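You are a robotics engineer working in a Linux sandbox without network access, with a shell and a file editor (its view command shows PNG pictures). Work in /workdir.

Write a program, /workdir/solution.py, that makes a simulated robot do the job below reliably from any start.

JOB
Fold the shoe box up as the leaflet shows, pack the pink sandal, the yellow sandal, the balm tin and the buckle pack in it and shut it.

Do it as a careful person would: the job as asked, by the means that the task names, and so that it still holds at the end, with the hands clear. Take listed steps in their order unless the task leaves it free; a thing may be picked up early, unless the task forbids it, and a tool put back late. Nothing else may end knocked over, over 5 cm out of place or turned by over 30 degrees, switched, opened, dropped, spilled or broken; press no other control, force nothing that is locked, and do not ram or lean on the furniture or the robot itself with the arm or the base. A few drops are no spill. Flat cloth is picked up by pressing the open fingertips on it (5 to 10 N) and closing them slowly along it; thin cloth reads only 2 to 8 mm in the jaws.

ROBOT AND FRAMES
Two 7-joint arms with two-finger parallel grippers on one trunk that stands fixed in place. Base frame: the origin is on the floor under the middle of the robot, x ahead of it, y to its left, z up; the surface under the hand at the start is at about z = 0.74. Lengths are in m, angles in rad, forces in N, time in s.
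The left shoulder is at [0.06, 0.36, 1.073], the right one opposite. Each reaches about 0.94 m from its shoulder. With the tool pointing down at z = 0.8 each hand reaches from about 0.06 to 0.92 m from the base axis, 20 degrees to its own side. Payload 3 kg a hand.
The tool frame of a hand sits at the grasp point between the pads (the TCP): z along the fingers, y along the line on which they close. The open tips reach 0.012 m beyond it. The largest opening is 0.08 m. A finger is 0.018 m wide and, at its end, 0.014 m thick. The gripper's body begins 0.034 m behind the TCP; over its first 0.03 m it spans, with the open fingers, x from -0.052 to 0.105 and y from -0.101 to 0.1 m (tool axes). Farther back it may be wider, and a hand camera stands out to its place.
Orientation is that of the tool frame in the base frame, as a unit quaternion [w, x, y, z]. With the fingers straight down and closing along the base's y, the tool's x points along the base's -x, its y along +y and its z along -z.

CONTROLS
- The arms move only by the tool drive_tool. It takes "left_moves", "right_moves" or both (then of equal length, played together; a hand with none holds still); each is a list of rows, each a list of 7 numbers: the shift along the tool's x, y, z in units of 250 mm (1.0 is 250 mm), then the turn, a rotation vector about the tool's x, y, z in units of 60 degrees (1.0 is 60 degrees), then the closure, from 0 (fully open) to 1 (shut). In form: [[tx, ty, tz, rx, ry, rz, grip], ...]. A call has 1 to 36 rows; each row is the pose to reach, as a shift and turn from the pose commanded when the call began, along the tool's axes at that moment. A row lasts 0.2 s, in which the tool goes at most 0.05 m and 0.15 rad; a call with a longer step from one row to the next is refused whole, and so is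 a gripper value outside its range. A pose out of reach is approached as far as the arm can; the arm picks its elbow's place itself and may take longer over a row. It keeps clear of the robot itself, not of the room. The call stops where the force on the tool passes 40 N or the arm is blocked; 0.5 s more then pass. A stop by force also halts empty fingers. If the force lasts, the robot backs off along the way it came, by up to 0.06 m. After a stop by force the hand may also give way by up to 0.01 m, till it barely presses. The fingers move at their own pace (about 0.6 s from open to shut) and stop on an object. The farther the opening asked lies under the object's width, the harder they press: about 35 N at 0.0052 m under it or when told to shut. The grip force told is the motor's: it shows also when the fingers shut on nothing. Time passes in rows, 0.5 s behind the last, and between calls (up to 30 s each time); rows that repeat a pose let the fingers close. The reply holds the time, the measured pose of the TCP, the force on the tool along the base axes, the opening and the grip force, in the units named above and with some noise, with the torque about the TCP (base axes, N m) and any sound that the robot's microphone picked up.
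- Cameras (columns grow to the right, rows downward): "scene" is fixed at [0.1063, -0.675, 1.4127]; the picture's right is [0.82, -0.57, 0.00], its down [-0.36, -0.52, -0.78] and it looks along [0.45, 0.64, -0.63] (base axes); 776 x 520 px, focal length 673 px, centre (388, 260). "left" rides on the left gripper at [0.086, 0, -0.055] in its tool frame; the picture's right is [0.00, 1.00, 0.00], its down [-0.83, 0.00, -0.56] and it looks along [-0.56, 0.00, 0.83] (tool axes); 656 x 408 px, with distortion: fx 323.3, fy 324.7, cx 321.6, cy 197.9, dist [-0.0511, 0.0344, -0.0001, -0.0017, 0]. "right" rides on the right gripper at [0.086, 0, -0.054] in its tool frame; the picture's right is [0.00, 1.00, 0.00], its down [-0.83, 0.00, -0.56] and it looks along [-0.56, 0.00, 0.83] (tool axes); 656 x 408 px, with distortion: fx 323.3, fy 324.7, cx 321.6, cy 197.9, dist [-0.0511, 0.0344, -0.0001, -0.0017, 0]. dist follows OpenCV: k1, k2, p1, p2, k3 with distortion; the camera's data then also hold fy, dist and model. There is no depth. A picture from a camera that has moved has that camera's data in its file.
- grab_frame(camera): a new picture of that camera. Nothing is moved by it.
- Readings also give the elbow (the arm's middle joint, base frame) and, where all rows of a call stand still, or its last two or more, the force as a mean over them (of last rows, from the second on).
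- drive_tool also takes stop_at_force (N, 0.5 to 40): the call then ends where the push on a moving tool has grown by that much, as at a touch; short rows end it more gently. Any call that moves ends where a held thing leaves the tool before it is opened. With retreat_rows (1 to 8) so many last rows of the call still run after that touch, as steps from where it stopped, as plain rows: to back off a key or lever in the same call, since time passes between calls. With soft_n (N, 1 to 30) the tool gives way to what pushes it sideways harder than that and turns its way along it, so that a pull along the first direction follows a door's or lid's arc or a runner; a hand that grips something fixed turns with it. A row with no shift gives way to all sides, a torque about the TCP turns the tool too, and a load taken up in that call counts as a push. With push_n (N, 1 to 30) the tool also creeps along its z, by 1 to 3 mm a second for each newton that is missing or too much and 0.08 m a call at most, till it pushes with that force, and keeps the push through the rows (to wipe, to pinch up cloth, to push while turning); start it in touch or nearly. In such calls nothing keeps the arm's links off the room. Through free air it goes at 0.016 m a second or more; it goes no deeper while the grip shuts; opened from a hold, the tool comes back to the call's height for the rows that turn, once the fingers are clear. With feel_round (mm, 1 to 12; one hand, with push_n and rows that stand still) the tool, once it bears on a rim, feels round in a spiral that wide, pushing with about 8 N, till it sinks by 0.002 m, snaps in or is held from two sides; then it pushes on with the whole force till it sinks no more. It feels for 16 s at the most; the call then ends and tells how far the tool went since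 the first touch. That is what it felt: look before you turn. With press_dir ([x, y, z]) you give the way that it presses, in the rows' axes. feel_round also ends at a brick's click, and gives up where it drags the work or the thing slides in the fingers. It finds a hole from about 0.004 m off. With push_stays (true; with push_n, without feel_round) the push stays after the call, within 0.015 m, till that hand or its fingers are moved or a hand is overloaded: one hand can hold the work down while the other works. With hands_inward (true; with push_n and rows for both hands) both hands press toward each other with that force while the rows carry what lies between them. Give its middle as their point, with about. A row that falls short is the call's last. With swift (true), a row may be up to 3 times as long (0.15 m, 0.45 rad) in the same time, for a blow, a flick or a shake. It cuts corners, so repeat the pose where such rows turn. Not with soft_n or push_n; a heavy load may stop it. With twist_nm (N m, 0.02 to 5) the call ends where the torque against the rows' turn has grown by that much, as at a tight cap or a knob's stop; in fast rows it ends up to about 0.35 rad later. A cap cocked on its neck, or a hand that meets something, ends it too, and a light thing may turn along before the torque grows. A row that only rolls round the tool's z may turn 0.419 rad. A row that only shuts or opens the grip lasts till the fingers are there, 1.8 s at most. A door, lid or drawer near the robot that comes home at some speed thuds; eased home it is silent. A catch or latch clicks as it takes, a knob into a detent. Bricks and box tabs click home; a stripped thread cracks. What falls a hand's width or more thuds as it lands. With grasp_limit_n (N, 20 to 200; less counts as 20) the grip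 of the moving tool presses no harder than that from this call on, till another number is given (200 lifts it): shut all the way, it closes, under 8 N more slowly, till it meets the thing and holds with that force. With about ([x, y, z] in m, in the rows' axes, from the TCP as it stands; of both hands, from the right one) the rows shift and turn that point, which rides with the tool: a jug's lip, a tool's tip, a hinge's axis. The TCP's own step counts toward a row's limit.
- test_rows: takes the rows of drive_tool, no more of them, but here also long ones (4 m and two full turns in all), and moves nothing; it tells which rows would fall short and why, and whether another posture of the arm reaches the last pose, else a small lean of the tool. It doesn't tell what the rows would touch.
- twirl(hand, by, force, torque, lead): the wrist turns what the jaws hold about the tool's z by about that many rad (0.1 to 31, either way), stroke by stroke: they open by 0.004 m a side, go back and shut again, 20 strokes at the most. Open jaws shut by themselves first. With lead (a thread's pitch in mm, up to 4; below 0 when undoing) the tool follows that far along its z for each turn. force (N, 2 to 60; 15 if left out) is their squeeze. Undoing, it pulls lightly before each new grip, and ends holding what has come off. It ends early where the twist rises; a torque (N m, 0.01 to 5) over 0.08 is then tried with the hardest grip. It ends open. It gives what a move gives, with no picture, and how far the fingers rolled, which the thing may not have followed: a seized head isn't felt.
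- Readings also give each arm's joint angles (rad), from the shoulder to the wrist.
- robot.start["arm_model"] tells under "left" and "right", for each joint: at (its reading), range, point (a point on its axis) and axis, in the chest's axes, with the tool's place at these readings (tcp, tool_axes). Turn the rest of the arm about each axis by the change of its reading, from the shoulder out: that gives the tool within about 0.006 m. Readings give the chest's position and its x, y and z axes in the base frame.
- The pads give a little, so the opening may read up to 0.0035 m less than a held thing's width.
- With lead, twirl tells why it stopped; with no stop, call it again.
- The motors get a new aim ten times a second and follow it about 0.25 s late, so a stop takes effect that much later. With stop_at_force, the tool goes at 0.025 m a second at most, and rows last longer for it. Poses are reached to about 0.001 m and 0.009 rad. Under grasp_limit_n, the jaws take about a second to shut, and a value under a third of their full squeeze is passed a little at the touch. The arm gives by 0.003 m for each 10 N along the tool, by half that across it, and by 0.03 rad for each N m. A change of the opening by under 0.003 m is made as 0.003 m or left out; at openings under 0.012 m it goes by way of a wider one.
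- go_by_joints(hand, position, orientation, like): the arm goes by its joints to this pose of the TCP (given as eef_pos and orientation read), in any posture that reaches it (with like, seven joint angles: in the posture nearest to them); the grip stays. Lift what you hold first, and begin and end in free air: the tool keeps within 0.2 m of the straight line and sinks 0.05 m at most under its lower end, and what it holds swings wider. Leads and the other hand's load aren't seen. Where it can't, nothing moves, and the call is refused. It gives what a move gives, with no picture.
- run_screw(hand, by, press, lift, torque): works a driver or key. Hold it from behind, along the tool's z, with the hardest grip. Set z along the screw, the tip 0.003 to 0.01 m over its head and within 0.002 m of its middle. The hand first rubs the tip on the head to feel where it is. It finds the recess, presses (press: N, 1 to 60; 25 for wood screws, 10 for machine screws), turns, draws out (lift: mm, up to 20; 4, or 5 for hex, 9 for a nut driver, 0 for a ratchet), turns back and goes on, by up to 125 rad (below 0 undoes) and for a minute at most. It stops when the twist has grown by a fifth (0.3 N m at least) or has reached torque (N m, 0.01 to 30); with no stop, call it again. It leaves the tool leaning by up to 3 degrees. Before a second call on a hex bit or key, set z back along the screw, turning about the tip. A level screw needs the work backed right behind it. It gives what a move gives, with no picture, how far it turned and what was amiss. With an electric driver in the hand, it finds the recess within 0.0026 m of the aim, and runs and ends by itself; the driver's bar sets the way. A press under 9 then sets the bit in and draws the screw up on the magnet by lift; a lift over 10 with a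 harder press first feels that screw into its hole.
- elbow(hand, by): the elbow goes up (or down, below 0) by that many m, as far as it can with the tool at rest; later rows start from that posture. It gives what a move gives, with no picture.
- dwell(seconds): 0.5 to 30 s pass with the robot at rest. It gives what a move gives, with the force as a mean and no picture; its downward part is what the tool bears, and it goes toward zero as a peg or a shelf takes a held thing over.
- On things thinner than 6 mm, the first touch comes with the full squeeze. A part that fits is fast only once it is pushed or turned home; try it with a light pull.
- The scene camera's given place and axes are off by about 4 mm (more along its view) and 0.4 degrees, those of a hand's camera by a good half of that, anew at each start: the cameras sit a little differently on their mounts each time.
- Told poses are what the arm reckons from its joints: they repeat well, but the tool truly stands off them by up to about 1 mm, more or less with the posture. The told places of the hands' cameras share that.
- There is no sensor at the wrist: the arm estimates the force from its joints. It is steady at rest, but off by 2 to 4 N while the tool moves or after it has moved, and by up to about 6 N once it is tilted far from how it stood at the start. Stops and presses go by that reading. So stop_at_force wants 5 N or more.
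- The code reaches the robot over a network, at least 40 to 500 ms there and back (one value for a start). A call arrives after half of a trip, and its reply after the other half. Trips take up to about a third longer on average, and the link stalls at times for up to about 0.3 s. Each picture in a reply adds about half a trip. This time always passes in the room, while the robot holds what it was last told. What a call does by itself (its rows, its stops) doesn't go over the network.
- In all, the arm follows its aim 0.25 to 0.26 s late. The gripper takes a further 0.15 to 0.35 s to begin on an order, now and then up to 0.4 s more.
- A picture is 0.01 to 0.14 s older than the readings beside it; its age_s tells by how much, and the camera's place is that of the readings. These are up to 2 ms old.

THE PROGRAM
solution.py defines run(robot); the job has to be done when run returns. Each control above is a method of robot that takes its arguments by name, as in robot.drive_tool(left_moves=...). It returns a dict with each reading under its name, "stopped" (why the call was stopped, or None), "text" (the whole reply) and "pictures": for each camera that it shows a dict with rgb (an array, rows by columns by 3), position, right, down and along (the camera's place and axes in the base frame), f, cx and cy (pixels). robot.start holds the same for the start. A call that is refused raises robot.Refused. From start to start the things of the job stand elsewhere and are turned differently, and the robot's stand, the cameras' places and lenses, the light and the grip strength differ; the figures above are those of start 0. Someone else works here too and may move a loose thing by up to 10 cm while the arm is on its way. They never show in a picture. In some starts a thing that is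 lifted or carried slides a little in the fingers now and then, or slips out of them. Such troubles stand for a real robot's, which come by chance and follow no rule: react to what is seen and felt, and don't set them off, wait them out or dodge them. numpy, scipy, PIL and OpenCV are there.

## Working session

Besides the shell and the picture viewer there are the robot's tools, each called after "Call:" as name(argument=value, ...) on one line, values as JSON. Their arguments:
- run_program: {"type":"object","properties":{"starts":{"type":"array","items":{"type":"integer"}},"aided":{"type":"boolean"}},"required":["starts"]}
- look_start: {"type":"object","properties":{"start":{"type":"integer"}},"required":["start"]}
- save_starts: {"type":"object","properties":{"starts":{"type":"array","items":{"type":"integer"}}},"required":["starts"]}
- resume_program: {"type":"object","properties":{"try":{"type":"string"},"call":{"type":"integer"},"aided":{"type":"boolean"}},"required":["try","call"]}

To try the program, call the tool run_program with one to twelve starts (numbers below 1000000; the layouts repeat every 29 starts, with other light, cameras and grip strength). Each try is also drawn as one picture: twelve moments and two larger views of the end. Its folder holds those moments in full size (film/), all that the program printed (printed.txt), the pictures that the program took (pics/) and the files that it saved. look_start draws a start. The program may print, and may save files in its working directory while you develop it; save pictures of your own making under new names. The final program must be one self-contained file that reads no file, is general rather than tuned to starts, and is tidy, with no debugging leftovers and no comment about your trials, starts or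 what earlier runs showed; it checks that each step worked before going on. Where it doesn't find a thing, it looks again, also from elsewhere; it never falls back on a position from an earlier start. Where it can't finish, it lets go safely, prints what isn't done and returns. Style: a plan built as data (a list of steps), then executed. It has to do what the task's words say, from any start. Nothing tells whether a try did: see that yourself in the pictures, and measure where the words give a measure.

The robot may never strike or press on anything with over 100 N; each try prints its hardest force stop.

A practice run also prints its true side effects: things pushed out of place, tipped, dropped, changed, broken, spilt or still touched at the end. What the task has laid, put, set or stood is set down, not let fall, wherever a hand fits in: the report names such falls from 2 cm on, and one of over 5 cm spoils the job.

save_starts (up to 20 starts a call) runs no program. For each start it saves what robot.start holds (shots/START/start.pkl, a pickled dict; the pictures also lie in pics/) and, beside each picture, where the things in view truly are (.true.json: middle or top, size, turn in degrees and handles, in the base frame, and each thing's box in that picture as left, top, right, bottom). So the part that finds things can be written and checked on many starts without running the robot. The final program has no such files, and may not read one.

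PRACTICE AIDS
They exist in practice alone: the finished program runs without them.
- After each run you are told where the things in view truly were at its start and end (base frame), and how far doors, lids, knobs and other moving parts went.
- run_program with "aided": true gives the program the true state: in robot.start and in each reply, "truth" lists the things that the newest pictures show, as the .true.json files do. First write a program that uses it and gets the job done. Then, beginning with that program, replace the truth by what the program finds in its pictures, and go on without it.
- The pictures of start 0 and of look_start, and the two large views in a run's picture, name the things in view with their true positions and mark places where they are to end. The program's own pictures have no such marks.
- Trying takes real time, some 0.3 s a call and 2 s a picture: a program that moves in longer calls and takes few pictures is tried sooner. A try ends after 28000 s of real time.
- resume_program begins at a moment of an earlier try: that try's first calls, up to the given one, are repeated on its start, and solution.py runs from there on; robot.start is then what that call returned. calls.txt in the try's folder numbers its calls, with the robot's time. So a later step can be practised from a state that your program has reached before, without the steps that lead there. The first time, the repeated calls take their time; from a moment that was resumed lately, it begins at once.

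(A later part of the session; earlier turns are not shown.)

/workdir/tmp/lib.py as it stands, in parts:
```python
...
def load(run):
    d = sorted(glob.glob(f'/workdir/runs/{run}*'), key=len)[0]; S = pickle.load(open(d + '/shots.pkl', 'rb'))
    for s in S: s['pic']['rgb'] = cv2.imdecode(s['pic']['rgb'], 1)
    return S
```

View /workdir/tmp/a.png

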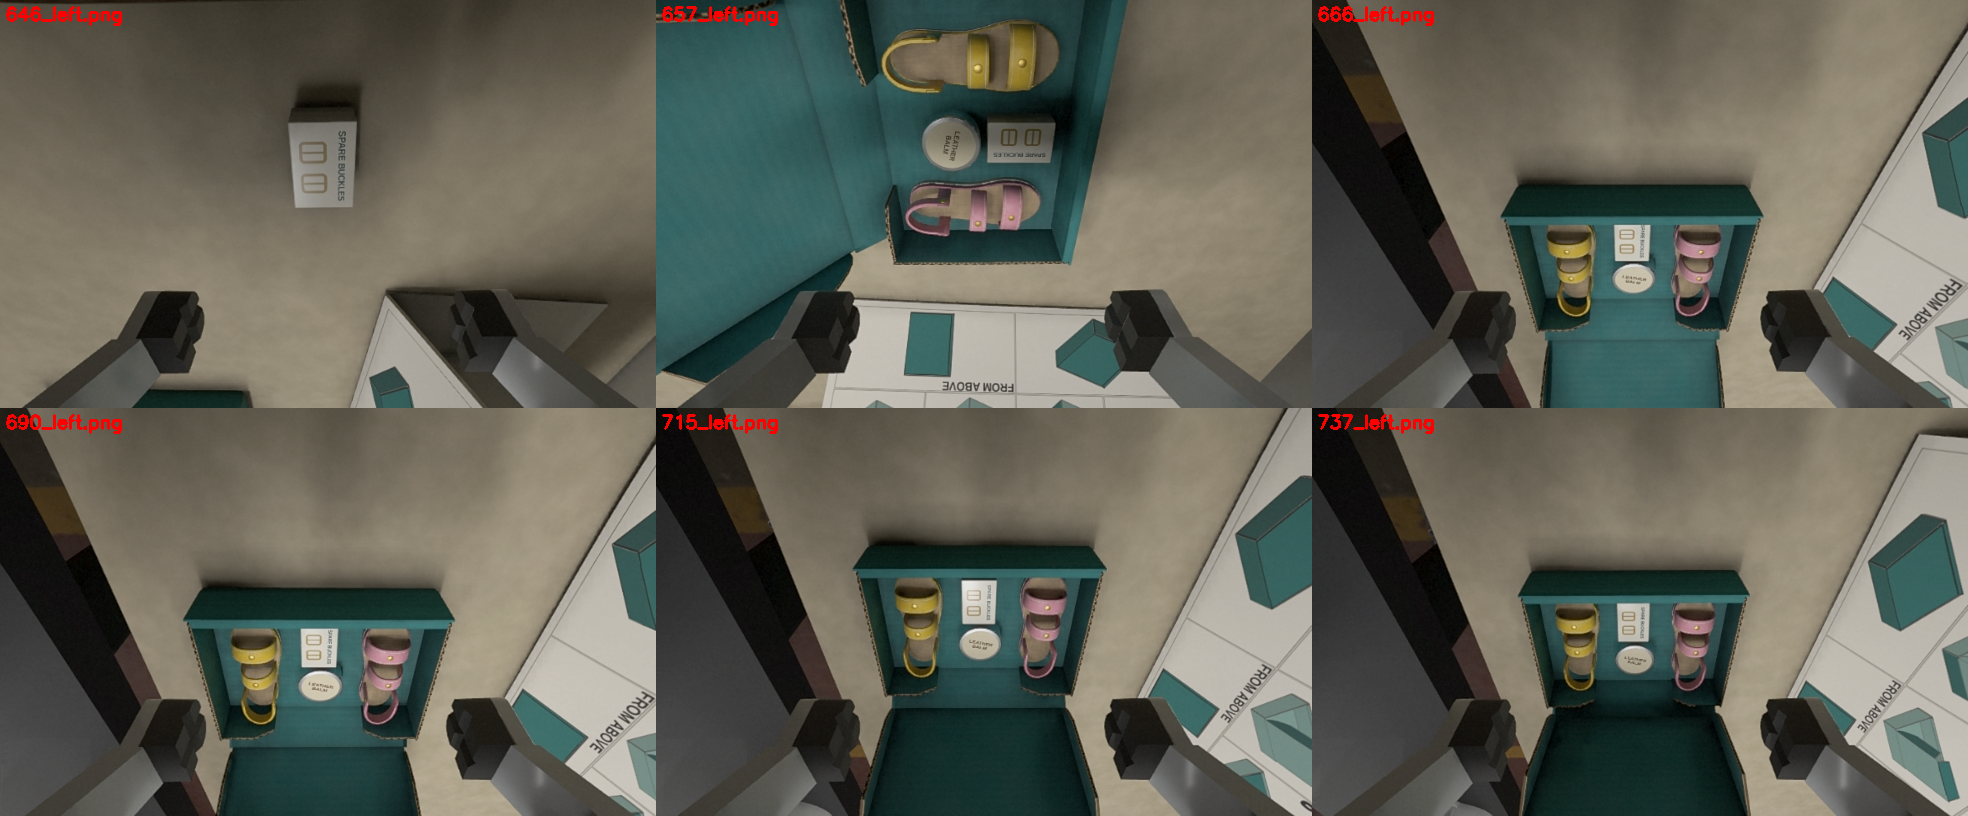

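```bash
cd /workdir && cat build.py; python3 - <<'EOF'
import pickle, json
s = pickle.load(open('/workdir/runs/105_start112/states.pkl','rb'))['states'][27]
print({k: (v if k not in ('table',) else list(v)) for k, v in s.items()})
print(json.load(open('/workdir/runs/106_start127/pics/666_left.json')))
EOF
cat src/c_box.py | sed -n 1,235p
```

```text
#!/usr/bin/env python3
# build.py final | build.py [last=N] [from=RUN:STEP[,RUN:STEP..]] [call=N] [step=K] [peek=1] [extra=file]
import sys, glob, pickle, base64, zlib
parts = sorted(glob.glob('/workdir/src/[a-y]_*.py')); s = ''.join(open(p).read() for p in parts)
if sys.argv[1:] != ['final']:
    s += open('/workdir/src/z_dev.py').read(); a = dict(x.split('=') for x in sys.argv[1:])
    if 'last' in a: s += f"LAST = {a['last']}\n"
    if 'peek' in a: s += 'PEEKING = True\n'
    if 'extra' in a: s += open(a['extra']).read()
    if 'from' in a:
        sts = []
        for item in a['from'].split(','):
            run, step = item.split(':'); d = sorted(glob.glob(f'/workdir/runs/{run}*'), key=len)[0]; st = pickle.load(open(d + '/states.pkl', 'rb'))['states'][int(step)]
            if 'call' in a: st['n'] = int(a['call']); st['aim'] = {}
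            if 'step' in a: st['step'] = int(a['step'])
            st['clock'] = ([float(l.split()[1][:-1]) for l in open(d + '/log.txt') if l[0].isdigit() and ' pic ' not in l and int(l.split()[0]) <= st['n']] or [st.get('clock', 0)])[-1]
            sts.append(st); print('resume', d.split('/')[-1], 'call', st['n'])
        s += f"RESUME = {base64.b64encode(zlib.compress(pickle.dumps(sts)))!r}\n"
else: s = ''.join(l for l in s.splitlines(True) if not l.lstrip().startswith('PEEK('))
open('/workdir/solution.py', 'w').write(s); compile(s, 'solution.py', 'exec')
{'step': 27, 'n': 626, 'clock': 1331.1, 'box': (array([509.93625026,  80.34575101,  -2.61827293]), {'floor': 0.0, 'front wall': 89.5, 'wall top': 90, 'inner wall': 90, 'back wall': np.float64(39.1242242501402), 'lid': np.float64(13.22645311500436), 'flap': np.float64(52.65308803176743), 'far side': 90, 'far front ear': 90, 'far back ear': np.float64(93.27777744619851), 'far wing': np.float64(98.47009866498863), 'near side': 90, 'near front ear': 90, 'near back ear': np.float64(94.23589344697774), 'near wing': np.float64(98.3568370146113)}), 'table': ['edge', 'room', 'inland', 'leaflet_x'], 'cams': {'left': (array([ 2.26743101, -0.79159479, -0.27245413, -0.12140681,  0.05186292,
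       -0.13998337]), array([ 0.09481634, -0.21110526], dtype=float32)), 'right': (array([ 1.70807302, -0.78844409,  0.6722387 , -0.05472799, -0.29789172,
        0.08606828]), array([ 0.11539665, -0.24029689], dtype=float32))}, 'aim': {'left': (array([485.4,  80.7, 234.3]), array([[-9.98956052e-01,  4.56815803e-02,  1.44977289e-19],
       [ 4.56815803e-02,  9.98956052e-01, -5.89434437e-19],
       [-2.90227785e-19,  5.33122127e-19, -1.00000000e+00]]), 80.0), 'right': (array([ 497. , -200.4,  233.6]), array([[-4.56815803e-02, -9.98956052e-01, -1.62456642e-18],
       [-9.98956052e-01,  4.56815803e-02,  6.34039876e-19],
       [ 5.59867582e-19, -1.65159647e-18, -1.00000000e+00]]), 80.0)}, 'rest': {'work_pose': array([498.,  80.,   0.]), 'things': {}, 'attempts': {'pink sandal': 1, 'yellow sandal': 1, 'balm tin': 1, 'buckle pack': 1}, 'locked': {'front wall', 'wall top', 'near front ear', 'far front ear', 'inner wall', 'far side', 'near side'}, 'carried': None, 'surveys': 1, 'outcomes': [{}]}}
{'position': [0.4455, 0.3274, 1.002], 'right': [0.9997, -0.024, 0.0042], 'down': [-0.0222, -0.8275, 0.5609], 'along': [-0.01, -0.5608, -0.8279], 'f': 323.3, 'cx': 321.6, 'cy': 197.9, 'fy': 324.7, 'dist': [-0.0511, 0.0344, -0.0001, -0.0017, 0], 'model': 'radial', 'age_s': 0.017}


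# ---------------------------------------------------------------------------------------------------- the box

HALF_CARD = 1.5
FAR, NEAR = 1, -1


@dataclass
class Panel:
    """A piece of the blank, in the flat blank's (u, v)."""
    parent: str
    outward: np.ndarray     # from its crease toward its free edge
    crease: float           # the crease's distance from the box's middle
    outline: np.ndarray
    cuts: list              # the outline's sides that are cut edges


def blank_panels():
    def mirrored(half):
        return half + [(-u, v) for u, v in reversed(half)]

    panels = {
        'floor': Panel(None, Z, 0, rectangle(-106.5, 106.5, -81.5, 81.5), []),
        'front wall': Panel('floor', Y, 81.5, rectangle(-107.4, 107.4, 81.5, 130.5), [1, 3]),
        'wall top': Panel('front wall', Y, 130.5, rectangle(-104, 104, 130.5, 137.3), []),
        'inner wall': Panel('wall top', Y, 137.3, vec(*mirrored(
            [(104, 137.3), (101, 185), (77, 185), (75, 188), (43, 188), (41, 185)])), [0, 1, 3, 5, 7, 9, 10]),
        'back wall': Panel('floor', -Y, 81.5, rectangle(-106, 106, -130.7, -81.5), [1, 3]),
        'lid': Panel('back wall', -Y, 130.7, rectangle(-102, 102, -283.7, -130.7), []),
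        'flap': Panel('lid', -Y, 283.7, vec(*mirrored([(97.3, -283.7), (85.7, -324.4)])), [0, 1, 2]),
    }
    for end, name in ((FAR, 'far'), (NEAR, 'near')):
        flip = vec(end, 1)
        panels[f'{name} side'] = Panel('floor', end * X, 106.5, flip * rectangle(106.5, 155.7, -78.5, 78.5), [1])
        panels[f'{name} front ear'] = Panel(f'{name} side', Y, 78.5, flip * vec(
            (110, 78.5), (153.7, 78.5), (153.7, 119), (143.3, 138.7), (110, 138.7)), [1, 2, 3])
        panels[f'{name} back ear'] = Panel(f'{name} side', -Y, 78.5, flip * vec(
            (110, -78.5), (153.7, -78.5), (153.7, -116), (143, -134.6), (110, -134.6)), [1, 2, 3])
        panels[f'{name} wing'] = Panel('lid', end * X, 102, flip * vec(
            (102, -135.5), (109.5, -138), (119, -144), (130.5, -157.5), (143.2, -181), (143.2, -261), (102, -277.4)),
            [1, 2, 3, 4, 5])
    return panels


PANELS = blank_panels()


def edge_marks():
    """Points along the blank's cut edges and creases: panel, crease ('' at a cut), place, direction, outward normal."""
    marks = []

    def along_edge(panel, crease, a, b, outward):
        length = np.linalg.norm(b - a)
        for s in np.linspace(3, length - 3, max(2, int(length / 4))):
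            marks.append((panel, crease, (*(a + s * (b - a) / length), HALF_CARD), (*(b - a) / length, 0), outward))

    for name, panel in PANELS.items():
        sense = np.sign(cv2.contourArea(panel.outline.astype(np.float32), oriented=True))
        for side in panel.cuts:
            a, b = np.roll(panel.outline, -side, axis=0)[:2]
            along_edge(name, '', a, b, sense * vec(b[1] - a[1], a[0] - b[0], 0) / np.linalg.norm(b - a))
        if panel.parent:
            a, b = panel.outline[np.abs(panel.outline @ panel.outward[:2] - panel.crease) < 0.1]
            for owner, outward in ((name, -panel.outward), (panel.parent, panel.outward)):
                along_edge(owner, name, a + outward[:2], b + outward[:2], outward)
    return [np.array(column) for column in zip(*marks)]


MARK_PANEL, MARK_CREASE, MARK_PLACE, MARK_ALONG, MARK_OUT = edge_marks()
MARKS_OF = {name: np.flatnonzero(MARK_PANEL == name) for name in PANELS}


class Box:
    """Where the box stands and how far each of its creases is folded."""

    def __init__(self, pose, angles=None):
        self.pose = np.array(pose, float)
        self.angles = dict(angles or dict.fromkeys(PANELS, 0.0))

    def varied(self, names, values):
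        """A copy with the pose and the named creases' angles taken from values."""
        return Box(values[:3], self.angles | dict(zip(names, values[3:])))

    def values(self, names):
        return np.r_[self.pose, [self.angles[name] for name in names]]

    def frames(self):
        """For each panel the turn and shift that take its flat coordinates into the room."""
        frames = {None: (rz(self.pose[2]), vec(*self.pose[:2], 0))}
        for name, panel in PANELS.items():
            turn, shift = frames[panel.parent]
            if self.angles[name]:
                fold = turn_about((panel.outward[1], -panel.outward[0], 0), self.angles[name])
                pivot = panel.outward * panel.crease + HALF_CARD * Z
                turn, shift = turn @ fold, shift + turn @ (pivot - fold @ pivot)
            frames[name] = turn, shift
        del frames[None]
        return frames

    def polygons(self):
        return [PANELS[name].outline @ turn[:, :2].T + HALF_CARD * turn[:, 2] + shift
                for name, (turn, shift) in self.frames().items()]

    def top(self):
        return max(polygon[:, 2].max() for polygon in self.polygons())

    def marks(self, eye, offsets=0):
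        """The edge marks in the room, each on that face of the card which looks toward the eye."""
        flat = MARK_PLACE + offsets
        points = np.empty_like(flat)
        for name, (turn, shift) in self.frames().items():
            facing = np.sign((eye - shift) @ turn[:, 2] - HALF_CARD)
            points[MARKS_OF[name]] = (flat[MARKS_OF[name]] + facing * HALF_CARD * Z) @ turn.T + shift
        return points

    def hides(self, eye, points):
        """Which of the points some panel hides from the eye."""
        hidden = np.zeros(len(points), bool)
        for name, (turn, shift) in self.frames().items():
            start, ends = (eye - shift) @ turn - HALF_CARD * Z, (points - shift) @ turn - HALF_CARD * Z
            behind = np.flatnonzero(ends[:, 2] * np.sign(start[2]) < -0.5)
            crossings = ends[behind] + (start - ends[behind]) * (ends[behind, 2:] / (ends[behind, 2:] - start[2]))
            outline = PANELS[name].outline.astype(np.float32)
            hidden[behind] |= np.array([cv2.pointPolygonTest(outline, (u, v), True) > -2 for u, v, _ in crossings], bool)
        return hidden


class Silhouette:
    """Compares the card seen in some views with the outline that a guess of the box would have in them."""

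    def __init__(self, views, chart, leaflet_x=np.inf):
        self.chart, self.layers = chart, []
        for view in views:
            eye = view.frame()[0]
            nearness = eye[2] ** 2 / (eye[2] ** 2 + ((chart.points - eye[:2]) ** 2).sum(2))
            teal = view.charted(view.teal, chart) * nearness * (chart.points[..., 0] < leaflet_x)
            table = view.charted(view.table, chart) * nearness
            self.layers.append((view, teal.sum(), table - teal))

    def mismatch(self, box):
        """The area in which guess and pictures disagree, as a share of the card that is seen."""
        polygons = box.polygons()
        wrong = sum(seen + layer[self.chart.paint([view.shadow(polygon) for polygon in polygons])].sum()
                    for view, seen, layer in self.layers)
        return wrong / (1 + sum(seen for _, seen, _ in self.layers))

    def fit(self, box, names, step):
        def cost(values):
            return self.mismatch(box.varied(names, values)) if all(-55 < angle < 140 for angle in values[3:]) else np.inf

        values, _ = descend(cost, box.values(names), [step, step, step / 4] + [8] * len(names), int(np.log2(step)) + 1)
        return box.varied(names, values)

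    def scan(self, box, name):
        """The best angle of one crease over its whole range; a tie goes to the angle expected."""
        guesses = [box.varied([name], [*box.pose, angle]) for angle in range(-40 if 'ear' in name else 0, 140, 5)]
        return min(guesses, key=lambda guess: self.mismatch(guess) + 2e-5 * abs(guess.angles[name] - box.angles[name]))


def find_edges(view, box, reach):
    """Where the card's colour ends, within reach (pixels) of each visible mark: marks, pixels and normals."""
    eye = view.frame()[0]
    points = box.marks(eye)
    pixels = view.project(points)
    along = view.project(box.marks(eye, MARK_ALONG)) - pixels
    normals = along[:, ::-1] * (1, -1) / (np.linalg.norm(along, axis=1, keepdims=True) + 1e-9)
    spread = ((view.project(box.marks(eye, MARK_OUT)) - pixels) * normals).sum(1)
    normals *= np.sign(spread)[:, None]
    steps = np.arange(-reach - 2, reach + 2.1, 0.5)
    lines = pixels[:, None] + steps[:, None] * normals[:, None]
    colour, teal = sample(view.green_over_red, lines), sample(view.teal, lines)
    inside = sample(np.ones_like(view.light), lines).min(1) > 0.99
    drop = (colour[:, :-4] - colour[:, 4:]) / (np.abs(colour[:, :-4]) + 25)
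    slope = (colour[:, :-4] - colour[:, 4:]) * (teal[:, :-4] > 0.5) * (drop > 0.2)
    best = (slope * np.exp(-0.5 * (steps[2:-2] / reach) ** 2))[:, 1:-1].argmax(1) + 1
    before, peak, after = (np.take_along_axis(colour[:, :-4] - colour[:, 4:], best[:, None] + k, 1)[:, 0] for k in (-1, 0, 1))
    offset = steps[2:-2][best] + 0.25 * np.clip((after - before) / np.maximum(2 * peak - before - after, 1e-3), -2, 2)
    found = inside & (slope[np.arange(len(best)), best] > 0) & (np.abs(spread) > 0.2)
    found &= np.isin(MARK_CREASE, [''] + [name for name, angle in box.angles.items() if angle > 45])
    found &= ~box.hides(eye, points) & ~box.hides(eye, box.marks(eye, -3 * MARK_OUT))
    return np.flatnonzero(found), (pixels + offset[:, None] * normals)[found], normals[found]


def fit_edges(views, box, names=(), cameras=()):
    """Fits the pose, the named creases and the cameras' mounts to the card's cut edges; counts the marks met."""
    start = np.r_[box.values(names), *(camera.mount for camera in cameras)]
    prior = np.r_[box.values(names), np.zeros(6 * len(cameras))]
    doubt = np.r_[5, 5, 2, [4] * len(names), [0.7, 0.7, 0.7, 0.08, 0.08, 0.08] * len(cameras)]

    def adopt(values):
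        for k, camera in enumerate(cameras):
            camera.mount = values[3 + len(names) + 6 * k:][:6].copy()
        return box.varied(names, values)

    def misses(values):
        guess = adopt(values)
        return [((view.project(guess.marks(view.frame()[0])[marks]) - pixels) * normals).sum(1)
                for view, (marks, pixels, normals) in zip(views, edges)]

    def residuals(values):
        miss = np.concatenate(misses(values))
        return np.r_[np.sign(miss) * softness * np.sqrt(np.log1p((miss / softness) ** 2)), (values - prior) / doubt]

    for reach, softness in ((10, 3.0), (5, 1.2), (3, 0.6)):
        edges = [find_edges(view, adopt(start), reach) for view in views]
        start = least_squares(residuals, start, x_scale=doubt, max_nfev=8).x
    met = np.concatenate([marks[np.abs(miss) < 1.5] for (marks, _, _), miss in zip(edges, misses(start))])
    return adopt(start), met


def find_blank(views):
    """The flat blank, looked for all over the table; None if there is too little card in sight."""
    chart = Chart(100, 1000, -650, 650, 4)
    teal = np.max([view.charted(view.teal, chart) for view in views], axis=0) > 0.5
    count, labels, stats, _ = cv2.connectedComponentsWithStats(teal.astype(np.uint8))
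    if count < 2 or stats[1:, cv2.CC_STAT_AREA].max() * chart.cell ** 2 < 70000:
        return None
    middle = chart.points[labels == 1 + stats[1:, cv2.CC_STAT_AREA].argmax()].mean(0)
    silhouette = Silhouette(views, chart)
    guesses = [Box((*placed((*middle, yaw), (0, 60)), yaw)) for yaw in range(-180, 180, 15)]
    fits = [silhouette.fit(guess, [], 8) for guess in sorted(guesses, key=silhouette.mismatch)[:4]]
    return fit_edges(views, min(fits, key=silhouette.mismatch))[0]


def track_box(views, box, moved, locked, leaflet_x):
    """Follows the box into new views; the creases named in moved may stand at any angle, those in locked stay."""
    silhouette = Silhouette(views, Chart.around(placed(box.pose, (0, -60)), 450, 3), leaflet_x)
    box = silhouette.fit(box, [], 16)
    for _ in range(2 if moved else 0):
        for name in moved:
            box = silhouette.scan(box, name)
        box = silhouette.fit(box, moved, 4)
    box, met = fit_edges(views, box, [name for name in PANELS if (name in moved or box.angles[name]) and name not in locked])
    return box, met, silhouette.mismatch(box)
```

```bash
cd /workdir && cat > tmp/fake.py <<'EOF'
#!/usr/bin/env python3
# fake.py NAME TEMPLATE_RUN STEP call clock x y yaw : a hand-made state for resuming a final-build run
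import sys, os, pickle, numpy as np
name, tpl, step, n, clock, *pose = sys.argv[1:]
s = pickle.load(open(f'/workdir/runs/{tpl}/states.pkl', 'rb'))['states'][int(step)]
s['n'] = int(n); s['clock'] = float(clock); s['box'] = (np.array(pose, float), s['box'][1]); s['aim'] = {}
s['cams'] = {h: (np.zeros(6), c[1]) for h, c in s['cams'].items()}
os.makedirs(f'/workdir/runs/{name}', exist_ok=True); open(f'/workdir/runs/{name}/log.txt', 'w')
pickle.dump(dict(states={int(step): s}), open(f'/workdir/runs/{name}/states.pkl', 'wb'))
EOF
python3 tmp/fake.py f127 105_start112 27 597 1450.9 439.6 81.4 -1.4 && cat src/b_view.py | sed -n 1,60p | grep -n "tint" ; ./build.py from=f127:27 peek=1
```

```text
43:    """What has been learnt of a camera: its error on the mount (shift, turn) and the table's tint in it."""
45:    tint: np.ndarray = None
resume f127 call 597
```

Call:
resume_program(try="106_start127", call=597, aided=true)

```text
start 127: the program ran to its end; ended at 1582 s after 74 calls; force stops 0; side effects: none; picture: runs/107_start127/film.png
truly, at the start (base frame, m): shoe box middle [0.462, 0.055, 0.741], turned 178.0 degrees; pink sandal middle [0.517, 0.427, 0.76], turned -114.0 degrees; shoe box inside top [0.462, 0.054, 0.743], turned 178.0 degrees; yellow sandal middle [0.423, -0.35, 0.76], turned -34.0 degrees; balm tin middle [0.572, 0.31, 0.75], turned 46.0 degrees; buckle pack middle [0.677, -0.214, 0.751], turned -113.0 degrees; shoe box left lid wing middle [0.576, -0.159, 0.741], turned to 0.0 degrees (shut 90.0, open 0.0); shoe box left back ear middle [0.589, -0.055, 0.741], turned to 0.0 degrees (shut 90.0, open 0.0); shoe box lid middle [0.455, -0.152, 0.741], turned to 0.0 degrees (shut 90.0, open 0.0); box leaflet middle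 [0.762, 0.11, 0.873], turned -96.0 degrees; shoe box lid flap middle [0.452, -0.248, 0.741], turned to 0.0 degrees (shut 90.0, open 0.0); shoe box left side middle [0.593, 0.051, 0.741], turned to 0.0 degrees (shut 90.0, open 0.0); shoe box back wall middle [0.458, -0.051, 0.741], turned to -0.0 degrees (shut 90.0, open 0.0); shoe box inner wall middle [0.467, 0.217, 0.741], turned to -0.0 degrees (shut 90.0, open 0.0); shoe box left front ear middle [0.596, 0.158, 0.741], turned to -0.0 degrees (shut 90.0, open 0.0); shoe box wall top middle [0.466, 0.189, 0.741], turned to -0.0 degrees (shut 90.0, open 0.0)
truly, at the end (base frame, m): shoe box wall top middle [0.439, 0.17, 0.791], turned to 89.7 degrees (shut 90.0, open 0.0); shoe box front wall middle [0.439, 0.174, 0.766], turned to 89.4 degrees (shut 90.0, open 0.0); shoe box inner wall middle [0.439, 0.166, 0.766], turned to 89.4 degrees (shut 90.0, open 0.0); shoe box lid flap middle [0.439, 0.162, 0.764], turned to 84.9 degrees (shut 90.0, open 0.0); shoe box lid middle [0.437, 0.085, 0.787], turned to 94.8 degrees (shut 90.0, open 0.0); shoe box left lid wing middle [0.536, 0.085, 0.768], turned to 97.7 degrees (shut 90.0, open 0.0); shoe box right lid wing middle [0.338, 0.089, 0.768], turned to 98.0 degrees (shut 90.0, open 0.0); shoe box left side middle [0.543, 0.09, 0.766], turned to 90.8 degrees (shut 90.0, open 0.0); shoe box right side middle [0.331, 0.094, 0.766], turned to 91.5 degrees (shut 90.0, open 0.0); shoe box back wall middle [0.435, 0.009, 0.766], turned to 87.6 degrees (shut 90.0, open 0.0); box leaflet middle [0.762, 0.11, 0.873], turned -96.0 degrees; pouring bush middle [0.393, -0.565, 0.779], turned -90.0 degrees; air vent middle [0.353, -0.565, 0.776], turned -90.0 degrees; air vent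 middle [0.319, -0.565, 0.776], turned -90.0 degrees
truly, parts that move: shoe box left lid wing turns from 90 (shut) to 0 (open) degrees: 0 at the start, 0 to 165 on the way, 97.7 at the end; shoe box left back ear turns from 90 (shut) to 0 (open) degrees: 0 at the start, -48.6 to 151.8 on the way, 89.5 at the end; shoe box lid turns from 90 (shut) to 0 (open) degrees: 0 at the start, -0.6 to 94.8 on the way, 94.8 at the end; shoe box lid flap turns from 90 (shut) to 0 (open) degrees: 0 at the start, 0 to 112.6 on the way, 84.9 at the end; shoe box left side turns from 90 (shut) to 0 (open) degrees: 0 at the start, 0 to 153.5 on the way, 90.8 at the end; shoe box back wall turns from 90 (shut) to 0 (open) degrees: -0 at the start, -11.8 to 90.5 on the way, 87.6 at the end; shoe box inner wall turns from 90 (shut) to 0 (open) degrees: -0 at the start, -0 to 109.5 on the way, 89.4 at the end; shoe box left front ear turns from 90 (shut) to 0 (open) degrees: -0 at the start, -48.2 to 144.6 on the way, 89.6 at the end
END in step 27, 1 troubles, 168s real
```

```bash
cd /workdir && cat runs/107_start127/log.txt | grep -v " pic \|^#    !" | cut -c1-250 | head -75
```

```text
# 27 @597 1451s shut the lid
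598 1452s take_posture:779 | l [-26.1 0.3 300.7] F[-1.8 -0.1 -0.6] g79.9 | r [-3.8 -279.4 206.4] F[2.4 -0.3 -0.9] g79.6 | q[0.1 -0.3 0.5 2.4 0.2 1. 0.5] [1.3 -0.4 -0.9 2.7 -0.4 0.7 -0.8]
599 1455s take_posture:779 | l [92.9 280.6 341. ] F[-1.8 -0. 0.4] g79.9 | r [-3.5 -278.9 206.5] F[2.1 -0.1 -1.4] g79.6 | q[-0.2 -0.2 0.1 2.3 0. 1.1 -0. ] [1.3 -0.4 -0.9 2.7 -0.4 0.7 -0.8]
600 1457s take_posture:781 | l [93.8 281.2 340.1] F[-0.9 -0.9 1.1] g79.9 | r [-3.7 -279. 206.5] F[2.1 -0. -1.4] g79.6 | q[-0. -0.2 0. 2.3 0. 1.1 0. ] [1.3 -0.4 -0.9 2.7 -0.4 0.7 -0.8]
601 1458s take_posture:779 | l [93.8 281.2 340.1] F[-0.2 0.7 -0.1] g79.9 | r [-4.3 -278.6 301.1] F[2. -0.3 -1.8] g79.6 | q[-0. -0.2 0. 2.3 0. 1.1 0. ] [1.2 -0.6 -0.8 2.6 -0.4 1.1 -0.8]
602 1462s take_posture:779 | l [93.8 281.2 340.1] F[1.7 0.5 0.4] g79.9 | r [112. -439.2 338.8] F[1.6 -0.6 -0.7] g79.6 | q[-0. -0.2 0. 2.3 0. 1.1 0. ] [0.9 -0.3 -0.8 2.3 -0.3 1.1 0.2]
603 1464s take_posture:781 | l [93.8 281.2 340.1] F[1.1 -0.2 0. ] g79.9 | r [111.3 -438.5 339.9] F[2.3 -0.7 -1.3] g79.6 | q[-0. -0.2 0. 2.3 0. 1.1 0. ] [0. -0.2 -0. 2.3 -0. 1.1 0. ]
604 1468s shut_lid:1512 | l [-0.5 159.7 233.1] F[-1.4 1.4 0.9] g79.9 | r [-0.1 -279.6 233.6] F[1.5 -0.5 -1.5] g79.6 | q[0.3 -0.3 -0. 2.7 -0. 0.8 -1.3] [0.4 -0.3 0. 2.7 0. 0.8 -1.1]
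#    605 look0 d[-0.8  2.5] -0.0 err [0.8 1.9] 0.6
606 1474s shut_lid:1521 | l [0.5 112.7 86.9] F[-0.8 0.1 0.8] g61.5 | r [-0.7 -314.3 150.2] F[2. -1.8 -0.7] g61.5 | q[0.6 0.2 -0.2 2.6 1.2 0.5 -2.3] [0.3 -0. -0.3 2.7 1.3 0.9 -1. ]
607 1475s shut_lid:1522 | l [-0.2 96.9 41.5] F[-0.8 1.4 0.9] g61.5 | r [-0.2 -314.2 150.2] F[2. -1.8 -0.2] g61.5 | q[0.6 0.3 -0.1 2.5 1.4 0.5 -2.5] [0.3 -0. -0.3 2.7 1.3 0.9 -1. ]
608 1479s shut_lid:1523 | l [-0.1 96.4 41.8] F[-1. 1.1 1.3] g61.5 | r [0. -99.9 130.3] F[1.5 -2.9 -0.3] g61.5 | q[0.6 0.3 -0.1 2.5 1.4 0.5 -2.5] [0.6 0.2 0. 2.4 1.8 0.7 -1. ]
#    609 peek1 pushed RF[ 1.5 -2.9 -0.3] at [-0.1 96.4 41.8] F[-1.   1.1  1.3] g61.5 box [-0.8 -0.9] tilt 0 bw=86.8 lid=16.8 fla=50.1 nw=98.4 fw=98.6
610 1483s shut_lid:1525 | l [0.4 98. 41.8] F[-0.5 3.3 0.8] g61.5 | r [0.9 -75.2 73.3] F[3. -6.5 -0.2] g58.5 | q[0.6 0.3 -0.1 2.5 1.4 0.5 -2.5] [0.6 0.4 0.1 2.3 1.9 0.7 -1.1]
#    611 peek2 astride RF[ 3.  -6.5 -0.2] at [ 0.4 98.  41.8] F[-0.5  3.3  0.8] g61.5 box [-1.9  2. ] tilt 0 bw=90.5 lid=41.6 fla=None nw=None fw=98.6
612 1485s shut_lid:1527 | l [-0.3 153.9 144.7] F[0.8 -1.3 0.4] g61.5 | r [0.5 -74. 74.3] F[3.9 -4.2 0.8] g58.8 | q[0.4 -0. -0.3 2.7 1.1 0.7 -2.4] [0.6 0.4 0.1 2.3 1.9 0.7 -1.1]
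613 1487s shut_lid:1528 | l [0.1 153.7 144.5] F[0.6 -1.3 0. ] g61.5 | r [0.5 -65.6 71.3] F[2.1 -3.4 2.1] g58.8 | q[0.4 -0. -0.3 2.7 1.1 0.7 -2.4] [0.7 0.4 0.1 2.3 1.7 0.4 -0.8]
#    614 peek3 rest 29.9 RF[ 2.1 -3.4  2.1] at [  0.1 153.7 144.5] F[ 0.6 -1.3  0. ] g61.5 box [-3.  8.] tilt 0 bw=90.5 lid=54.8 fla=50.0 nw=98.4 fw=98.6
615 1491s shut_lid:1531 | l [0.2 91.1 118.1] F[-1. 1.6 0. ] g61.5 | r [0.5 -65.8 69.9] F[2.2 -2.2 -0.5] g58.8 | q[0.5 0.1 -0.2 2.6 1.3 0.6 -2.4] [0.7 0.4 0.1 2.3 1.7 0.4 -0.8]
#    616 peek4 rest 28.6 RF[ 2.2 -2.2 -0.5] at [  0.2  91.1 118.1] F[-1.   1.6  0. ] g61.5 box [-2.  6.] tilt 0 bw=90.0 lid=61.2 fla=63.9 nw=None fw=98.6
617 1493s shut_lid:1531 | l [0.2 82.9 104.6] F[-1.9 5.6 2.5] g61.5 | r [0.4 -67. 69.8] F[1.4 -5.3 -0.3] g59.2 | q[0.5 0.1 -0.2 2.6 1.3 0.6 -2.4] [0.7 0.4 0.1 2.3 1.7 0.4 -0.8]
#    618 peek5 rest 29.1 RF[ 1.4 -5.3 -0.3] at [  0.2  82.9 104.6] F[-1.9  5.6  2.5] g61.5 box [-1.8  1. ] tilt 0 bw=87.1 lid=67.7 fla=80.3 nw=None fw=None
619 1495s shut_lid:1531 | l [0.6 73.4 102.2] F[-1. 3.6 0.8] g61.5 | r [0.4 -67.9 69.9] F[1.7 -7.1 -0.9] g59.5 | q[0.5 0.2 -0.1 2.6 1.4 0.6 -2.4] [0.7 0.4 0.1 2.3 1.7 0.4 -0.8]
#    620 peek6 rest 29.7 RF[ 1.7 -7.1 -0.9] at [  0.6  73.4 102.2] F[-1.   3.6  0.8] g61.5 box [-1.8  1. ] tilt 0 bw=85.7 lid=66.0 fla=103.6 nw=None fw=None
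621 1497s shut_lid:1535 | l [0.5 75.8 92.7] F[-1. 4.5 1.1] g61.5 | r [1.1 -65.4 69.4] F[2. -5.2 1.3] g58.8 | q[0.6 0.2 -0.1 2.6 1.3 0.5 -2.4] [0.7 0.4 0.1 2.3 1.5 0.3 -0.6]
#    622 peek7 rest 25.3 RF[ 2.  -5.2  1.3] at [ 0.5 75.8 92.7] F[-1.   4.5  1.1] g61.5 box [-1.8  1. ] tilt 0 bw=87.0 lid=68.0 fla=106.2 nw=None fw=None
623 1498s shut_lid:1535 | l [0.8 76.8 82.8] F[-0.8 4.7 1.1] g61.5 | r [1.2 -63.5 68.4] F[1.6 -5.1 1.5] g58.8 | q[0.6 0.2 -0.2 2.6 1.3 0.5 -2.3] [0.8 0.4 0.1 2.3 1.4 0.3 -0.5]
#    624 peek8 rest 21.0 RF[ 1.6 -5.1  1.5] at [ 0.8 76.8 82.8] F[-0.8  4.7  1.1] g61.5 box [-1.8  1. ] tilt 0 bw=87.4 lid=72.0 fla=110.1 nw=None fw=None
625 1501s shut_lid:1535 | l [-0.1 77.9 78.5] F[0.2 4.6 0.4] g61.5 | r [1.4 -60.9 67.2] F[1.8 -5.7 2.4] g58.8 | q[1.2 0.3 -0.7 2.6 1.3 0.5 -2.3] [0.8 0.4 -0. 2.3 1.2 0.3 -0.3]
#    626 peek9 rest 16.3 RF[ 1.8 -5.7  2.4] at [-0.1 77.9 78.5] F[0.2 4.6 0.4] g61.5 box [-1.8  1. ] tilt 0 bw=88.4 lid=75.3 fla=110.8 nw=None fw=None
627 1503s shut_lid:1535 | l [0.5 78.9 77.8] F[-0.7 6.2 -0.4] g61.5 | r [1.3 -59.8 66. ] F[2.1 -8.1 5.6] g58.5 | q[1.2 0.3 -0.7 2.6 1.3 0.5 -2.3] [0.9 0.4 -0.1 2.3 1. 0.3 -0. ]
   ! left hand out of reach, approached as far as the arm can: row 2 (row 2: the arm would meet the other arm; short by 0.004 m and 0.07 rad)
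   ! [1.216, 0.29, -0.714, 2.569, 1.319, 0.534, -2.278] [0.946, 0.44, -0.099, 2.297, 0.986, 0.281, -0.049] [0.1629, 0.238, 1.3582] [0.1888, -0.1951, 1.324]
# >> shut the lid: a pose is out of reach
628 1505s withdraw:982 | l [-0.2 77.6 236.7] F[-2.3 0.3 0.6] g61.5 | r [0.8 -57.3 64.8] F[1.3 -1.8 1.9] g58.8 | q[1.1 -0.3 -0.7 2.7 0.3 0.6 -1.4] [0.9 0.4 -0.1 2.3 1. 0.3 -0. ]
629 1507s withdraw:982 | l [-0.2 77.9 236.7] F[-1.6 1.5 0.2] g61.5 | r [1.3 -56.9 233.5] F[1.3 -0.9 -1.1] g58.8 | q[1.1 -0.3 -0.7 2.7 0.3 0.6 -1.4] [1.1 0. -0.3 2.4 0.4 0.6 0.5]
630 1511s withdraw:986 | l [0.4 159.3 235.5] F[-1.4 0.8 -0.3] g77.5 | r [1. -280.8 236.3] F[1.7 -1.3 -1.8] g78.9 | q[0.8 -0.3 -0.5 2.7 -0.2 0.8 -1.1] [0.9 -0.3 -0.5 2.6 -0.2 0.8 -1. ]
631 1512s take_posture:779 | l [-0.3 159.7 299.8] F[-1.2 0.3 -0.6] g77.5 | r [1. -280.4 236.3] F[1.9 -1.5 -1.7] g78.9 | q[0.8 -0.5 -0.4 2.6 -0.2 1. -1.1] [0.9 -0.3 -0.5 2.6 -0.2 0.8 -1. ]
632 1516s take_posture:779 | l [94.9 278. 338.7] F[-0.1 0.2 0.2] g77.5 | r [1.1 -280.5 236.3] F[1.7 -1.6 -1.6] g78.9 | q[0.4 -0.2 -0.4 2.3 -0.1 1.1 0.1] [0.9 -0.3 -0.5 2.6 -0.2 0.8 -1. ]
633 1518s take_posture:781 | l [94.6 278.2 340. ] F[-1.6 0.4 -0.4] g77.5 | r [1. -280.6 236.3] F[1.5 -1.9 -1.3] g78.9 | q[0. -0.2 -0. 2.3 -0. 1.1 0. ] [0.9 -0.3 -0.5 2.6 -0.2 0.8 -1. ]
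634 1519s take_posture:779 | l [94.7 278.5 340. ] F[-2.1 -1.5 0.9] g77.5 | r [0.6 -280.2 300.1] F[2.3 -0.1 -2.8] g78.9 | q[0. -0.2 -0. 2.3 -0. 1.1 0. ] [0.9 -0.4 -0.5 2.6 -0.2 1. -1. ]
635 1523s take_posture:779 | l [94.5 278.4 340.1] F[-2.3 -2.5 0.5] g77.5 | r [112.7 -440.4 340.4] F[2.4 -0.2 -1.8] g78.9 | q[0. -0.2 -0. 2.3 -0. 1.1 0. ] [0.5 -0.2 -0.5 2.3 -0.1 1.1 0.1]
636 1525s take_posture:781 | l [94.5 278.5 340. ] F[-2.2 -2.4 0.5] g77.5 | r [111.8 -440.8 339.9] F[1.6 -1.1 -1.6] g78.9 | q[0. -0.2 -0. 2.3 -0. 1.1 0. ] [0. -0.2 -0. 2.3 0. 1.1 -0. ]
637 1529s shut_lid:1512 | l [-0.4 160.3 236. ] F[-1.4 0.6 -0.2] g77.5 | r [0.8 -279.8 236.3] F[1.6 0.2 -2.4] g78.9 | q[0.3 -0.3 -0. 2.7 -0. 0.8 -1.3] [0.4 -0.3 0.1 2.6 0. 0.8 -1.1]
#    638 look10 d[-1.3  6.2] 0.3 err [1.6 2.2] -0.2 bw=87 lid=82(83) fla=92(92)
639 1536s shut_lid:1521 | l [-1.1 113.1 86.6] F[-1. 1.1 0.8] g60.5 | r [-0.2 -233.9 103.3] F[1.9 -2. 0.1] g59.8 | q[0.5 0.2 -0.2 2.6 1.2 0.5 -2.3] [0.4 0.2 -0. 2.6 1.6 0.8 -1.1]
640 1537s shut_lid:1522 | l [0.6 97.6 42.3] F[-0.2 -0.1 1.9] g60.5 | r [0.2 -234.2 103.1] F[1.6 -1.9 -0.4] g59.8 | q[0.5 0.3 -0.1 2.6 1.4 0.4 -2.5] [0.4 0.2 -0. 2.6 1.6 0.8 -1.1]
641 1540s shut_lid:1523 | l [0.4 97.6 42.4] F[0.3 -1.7 2.4] g60.5 | r [-0.4 -114. 72.8] F[2.5 -3.1 -0.9] g59.8 | q[0.5 0.3 -0.1 2.6 1.4 0.4 -2.5] [0.5 0.4 0.1 2.4 1.9 0.7 -1.1]
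#    642 peek11 pushed RF[ 2.5 -3.1 -0.9] at [ 0.4 97.6 42.4] F[ 0.3 -1.7  2.4] g60.5 box [-1.6 -2.2] tilt 0 bw=86.5 lid=82.7 fla=91.8 nw=None fw=None
643 1542s shut_lid:1525 | l [0.4 97.8 42.3] F[0.2 0.1 2.2] g60.5 | r [-0. -74.7 72.7] F[1.5 -4.9 -1.1] g59.8 | q[0.5 0.3 -0.1 2.6 1.4 0.4 -2.5] [0.5 0.4 0.1 2.3 1.9 0.6 -1.1]
#    644 peek12 astride RF[ 1.5 -4.9 -1.1] at [ 0.4 97.8 42.3] F[0.2 0.1 2.2] g60.5 box [-0.7  0.9] tilt 0 bw=86.8 lid=82.4 fla=92.2 nw=None fw=None
645 1545s shut_lid:1527 | l [0.4 155. 145.9] F[-1.1 -0. -0.8] g60.5 | r [-0.5 -74.2 73.2] F[1.6 -3. -0.7] g59.8 | q[0.4 -0. -0.2 2.7 1.1 0.7 -2.4] [0.5 0.4 0.1 2.3 1.9 0.6 -1.1]
646 1547s shut_lid:1528 | l [0.7 155. 145.4] F[-0.7 -0.7 0.4] g60.5 | r [0.1 -67. 69.7] F[1.6 -1.7 -0.4] g59.8 | q[0.4 -0. -0.2 2.7 1. 0.7 -2.4] [0.6 0.4 0.1 2.3 1.6 0.4 -0.8]
#    647 peek13 rest 29.0 RF[ 1.6 -1.7 -0.4] at [  0.7 155.  145.4] F[-0.7 -0.7  0.4] g60.5 box [-1.8  9.8] tilt 0 bw=83.3 lid=65.5 fla=65.0 nw=98.4 fw=97.7
648 1551s shut_lid:1531 | l [0.1 92.8 116.8] F[-2.2 -0.1 -1.3] g60.5 | r [-0.3 -66.7 68.7] F[1.4 -1.6 -1.1] g59.8 | q[0.5 0.1 -0.1 2.6 1.3 0.6 -2.4] [0.6 0.4 0.1 2.3 1.6 0.4 -0.8]
#    649 peek14 rest 27.8 RF[ 1.4 -1.6 -1.1] at [  0.1  92.8 116.8] F[-2.2 -0.1 -1.3] g60.5 box [-1.8  9.8] tilt 0 bw=83.5 lid=66.3 fla=66.6 nw=None fw=97.7
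650 1553s shut_lid:1531 | l [0.6 83.4 103.3] F[-0.4 1.4 0.1] g60.5 | r [-0.3 -66.9 68.8] F[0.8 -2.4 -0.6] g59.8 | q[0.5 0.1 -0.1 2.6 1.3 0.6 -2.4] [0.6 0.4 0.1 2.3 1.6 0.4 -0.8]
#    651 peek15 rest 28.0 RF[ 0.8 -2.4 -0.6] at [  0.6  83.4 103.3] F[-0.4  1.4  0.1] g60.5 box [-0.7  2.9] tilt 0 bw=84.1 lid=68.7 fla=83.7 nw=None fw=None
652 1554s shut_lid:1531 | l [0.2 74.9 100.2] F[-1.4 3.9 2.5] g60.5 | r [-0.3 -67.1 69.1] F[1.1 -3.7 -0.5] g59.8 | q[0.5 0.1 -0.1 2.6 1.4 0.6 -2.4] [0.6 0.4 0.1 2.3 1.6 0.4 -0.8]
#    653 peek16 rest 28.4 RF[ 1.1 -3.7 -0.5] at [  0.2  74.9 100.2] F[-1.4  3.9  2.5] g60.5 box [-0.7  2.9] tilt 0 bw=84.0 lid=68.5 fla=102.7 nw=None fw=None
654 1556s shut_lid:1535 | l [0.4 77.1 91.1] F[-0.2 3.1 0.7] g60.5 | r [-0.3 -65.2 68.3] F[2.4 -4.5 1.8] g59.8 | q[0.5 0.2 -0.1 2.6 1.3 0.5 -2.4] [0.7 0.4 0.1 2.3 1.5 0.3 -0.6]
#    655 peek17 rest 23.8 RF[ 2.4 -4.5  1.8] at [ 0.4 77.1 91.1] F[-0.2  3.1  0.7] g60.5 box [-0.7  2.9] tilt 0 bw=84.8 lid=72.1 fla=103.0 nw=None fw=None
656 1558s shut_lid:1535 | l [0.9 77.7 82.1] F[-0.3 3.8 -1.6] g60.5 | r [-0.6 -63. 66.7] F[0.5 -5.5 0.7] g59.8 | q[0.5 0.2 -0.1 2.6 1.3 0.4 -2.3] [0.7 0.4 0.1 2.3 1.3 0.3 -0.4]
#    657 peek18 rest 18.7 RF[ 0.5 -5.5  0.7] at [ 0.9 77.7 82.1] F[-0.3  3.8 -1.6] g60.5 box [-0.7  1.9] tilt 0 bw=85.6 lid=76.1 fla=106.5 nw=None fw=None
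658 1562s shut_lid:1535 | l [-0.1 79.1 77.9] F[-1.8 5.4 0.1] g60.5 | r [-0.6 -61.3 65.4] F[1.5 -5.8 1.3] g59.8 | q[1.6 0.5 -1.1 2.6 1.5 0.8 -2.3] [0.8 0.4 0. 2.3 1.1 0.3 -0.2]
#    659 peek19 rest 14.1 RF[ 1.5 -5.8  1.3] at [-0.1 79.1 77.9] F[-1.8  5.4  0.1] g60.5 box [-0.7  1.9] tilt 0 bw=86.1 lid=80.0 fla=104.8 nw=None fw=None
660 1564s shut_lid:1535 | l [0. 81.1 74.6] F[0.3 5.3 2.1] g60.5 | r [-0.1 -59.8 63.7] F[0.8 -6.9 3.5] g59.8 | q[1.7 0.5 -1.1 2.6 1.4 0.7 -2.3] [0.9 0.5 -0.1 2.3 0.9 0.3 0. ]
#    661 peek20 rest 9.3 RF[ 0.8 -6.9  3.5] at [ 0.  81.1 74.6] F[0.3 5.3 2.1] g60.5 box [-0.7  0.9] tilt 0 bw=86.6 lid=84.2 fla=98.4 nw=None fw=None
662 1567s shut_lid:1539 | l [0.5 152.5 108.4] F[-0.6 -0.7 0.9] g60.5 | r [-0.2 -58.7 63.4] F[1.8 -2.8 1.3] g59.8 | q[1.7 0.4 -1.4 2.7 1.3 0.8 -2.4] [0.9 0.5 -0.1 2.3 0.9 0.3 -0. ]
#    663 peek21 rest 8.9 RF[ 1.8 -2.8  1.3] at [  0.5 152.5 108.4] F[-0.6 -0.7  0.9] g60.5 box [-0.7  1.9] tilt 0 bw=86.7 lid=84.4 fla=91.6 nw=98.0 fw=97.7
664 1569s shut_lid:1541 | l [0.6 152.9 108.4] F[-0.5 -0.5 1. ] g60.5 | r [-0.7 -56. 57.9] F[2.9 -0.6 1.9] g59.8 | q[1.7 0.4 -1.4 2.7 1.3 0.8 -2.4] [1.2 0.5 -0.3 2.2 0.6 0.4 0.4]
665 1573s shut_lid:1543 | l [0.6 152.8 108.4] F[-0.5 -0.6 1. ] g60.5 | r [-0.7 -56. 57.9] F[2.9 -0.3 2. ] g59.8 | q[1.7 0.4 -1.4 2.7 1.3 0.8 -2.4] [1.2 0.5 -0.3 2.3 0.6 0.4 0.4]
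#    666 peek22 rest -2.7 RF[ 2.9 -0.3  2. ] at [  0.6 152.8 108.4] F[-0.5 -0.6  1. ] g60.5 box [-0.7  1.9] tilt 0 bw=87.6 lid=94.8 fla=84.9 nw=98.0 fw=97.7
667 1575s shut_lid:1549 | l [0.8 152.9 108.3] F[-0.9 -0. -0.3] g60.5 | r [-1.1 -146.3 118.4] F[3.2 -0.6 -2.1] g59.8 | q[1.7 0.4 -1.4 2.7 1.3 0.8 -2.4] [1.1 0.2 -0.4 2.5 0.5 0.4 0.2]
668 1577s shut_lid:1551 | l [0.5 157.7 250.3] F[-1. -1.1 -0.3] g60.5 | r [-0.9 -146.2 250.9] F[2.8 -1.6 -1.7] g59.8 | q[2.2 0.7 -2.1 2.6 1. 1.2 -2.1] [1.1 -0.1 -0.4 2.5 0.1 0.7 0.6]
```

```bash
cd /workdir && cat > solution.py <<'EOF'
import numpy as np
def run(robot):
    r = robot.start
    print(r['text'][:900])
    T = {}
    for cam in ('left', 'right', 'scene'):
        p = robot.grab_frame(camera=cam); t = p.get('truth', []); t = t['things'] if isinstance(t, dict) else t
        for x in t: T[x['name']] = x
    for n, x in T.items():
        if 'flap' in n or n.endswith('lid') or 'back wall' in n or 'wall top' in n: print(n, x['centre'], x.get('now'))
EOF
```

```text
(no output)
```

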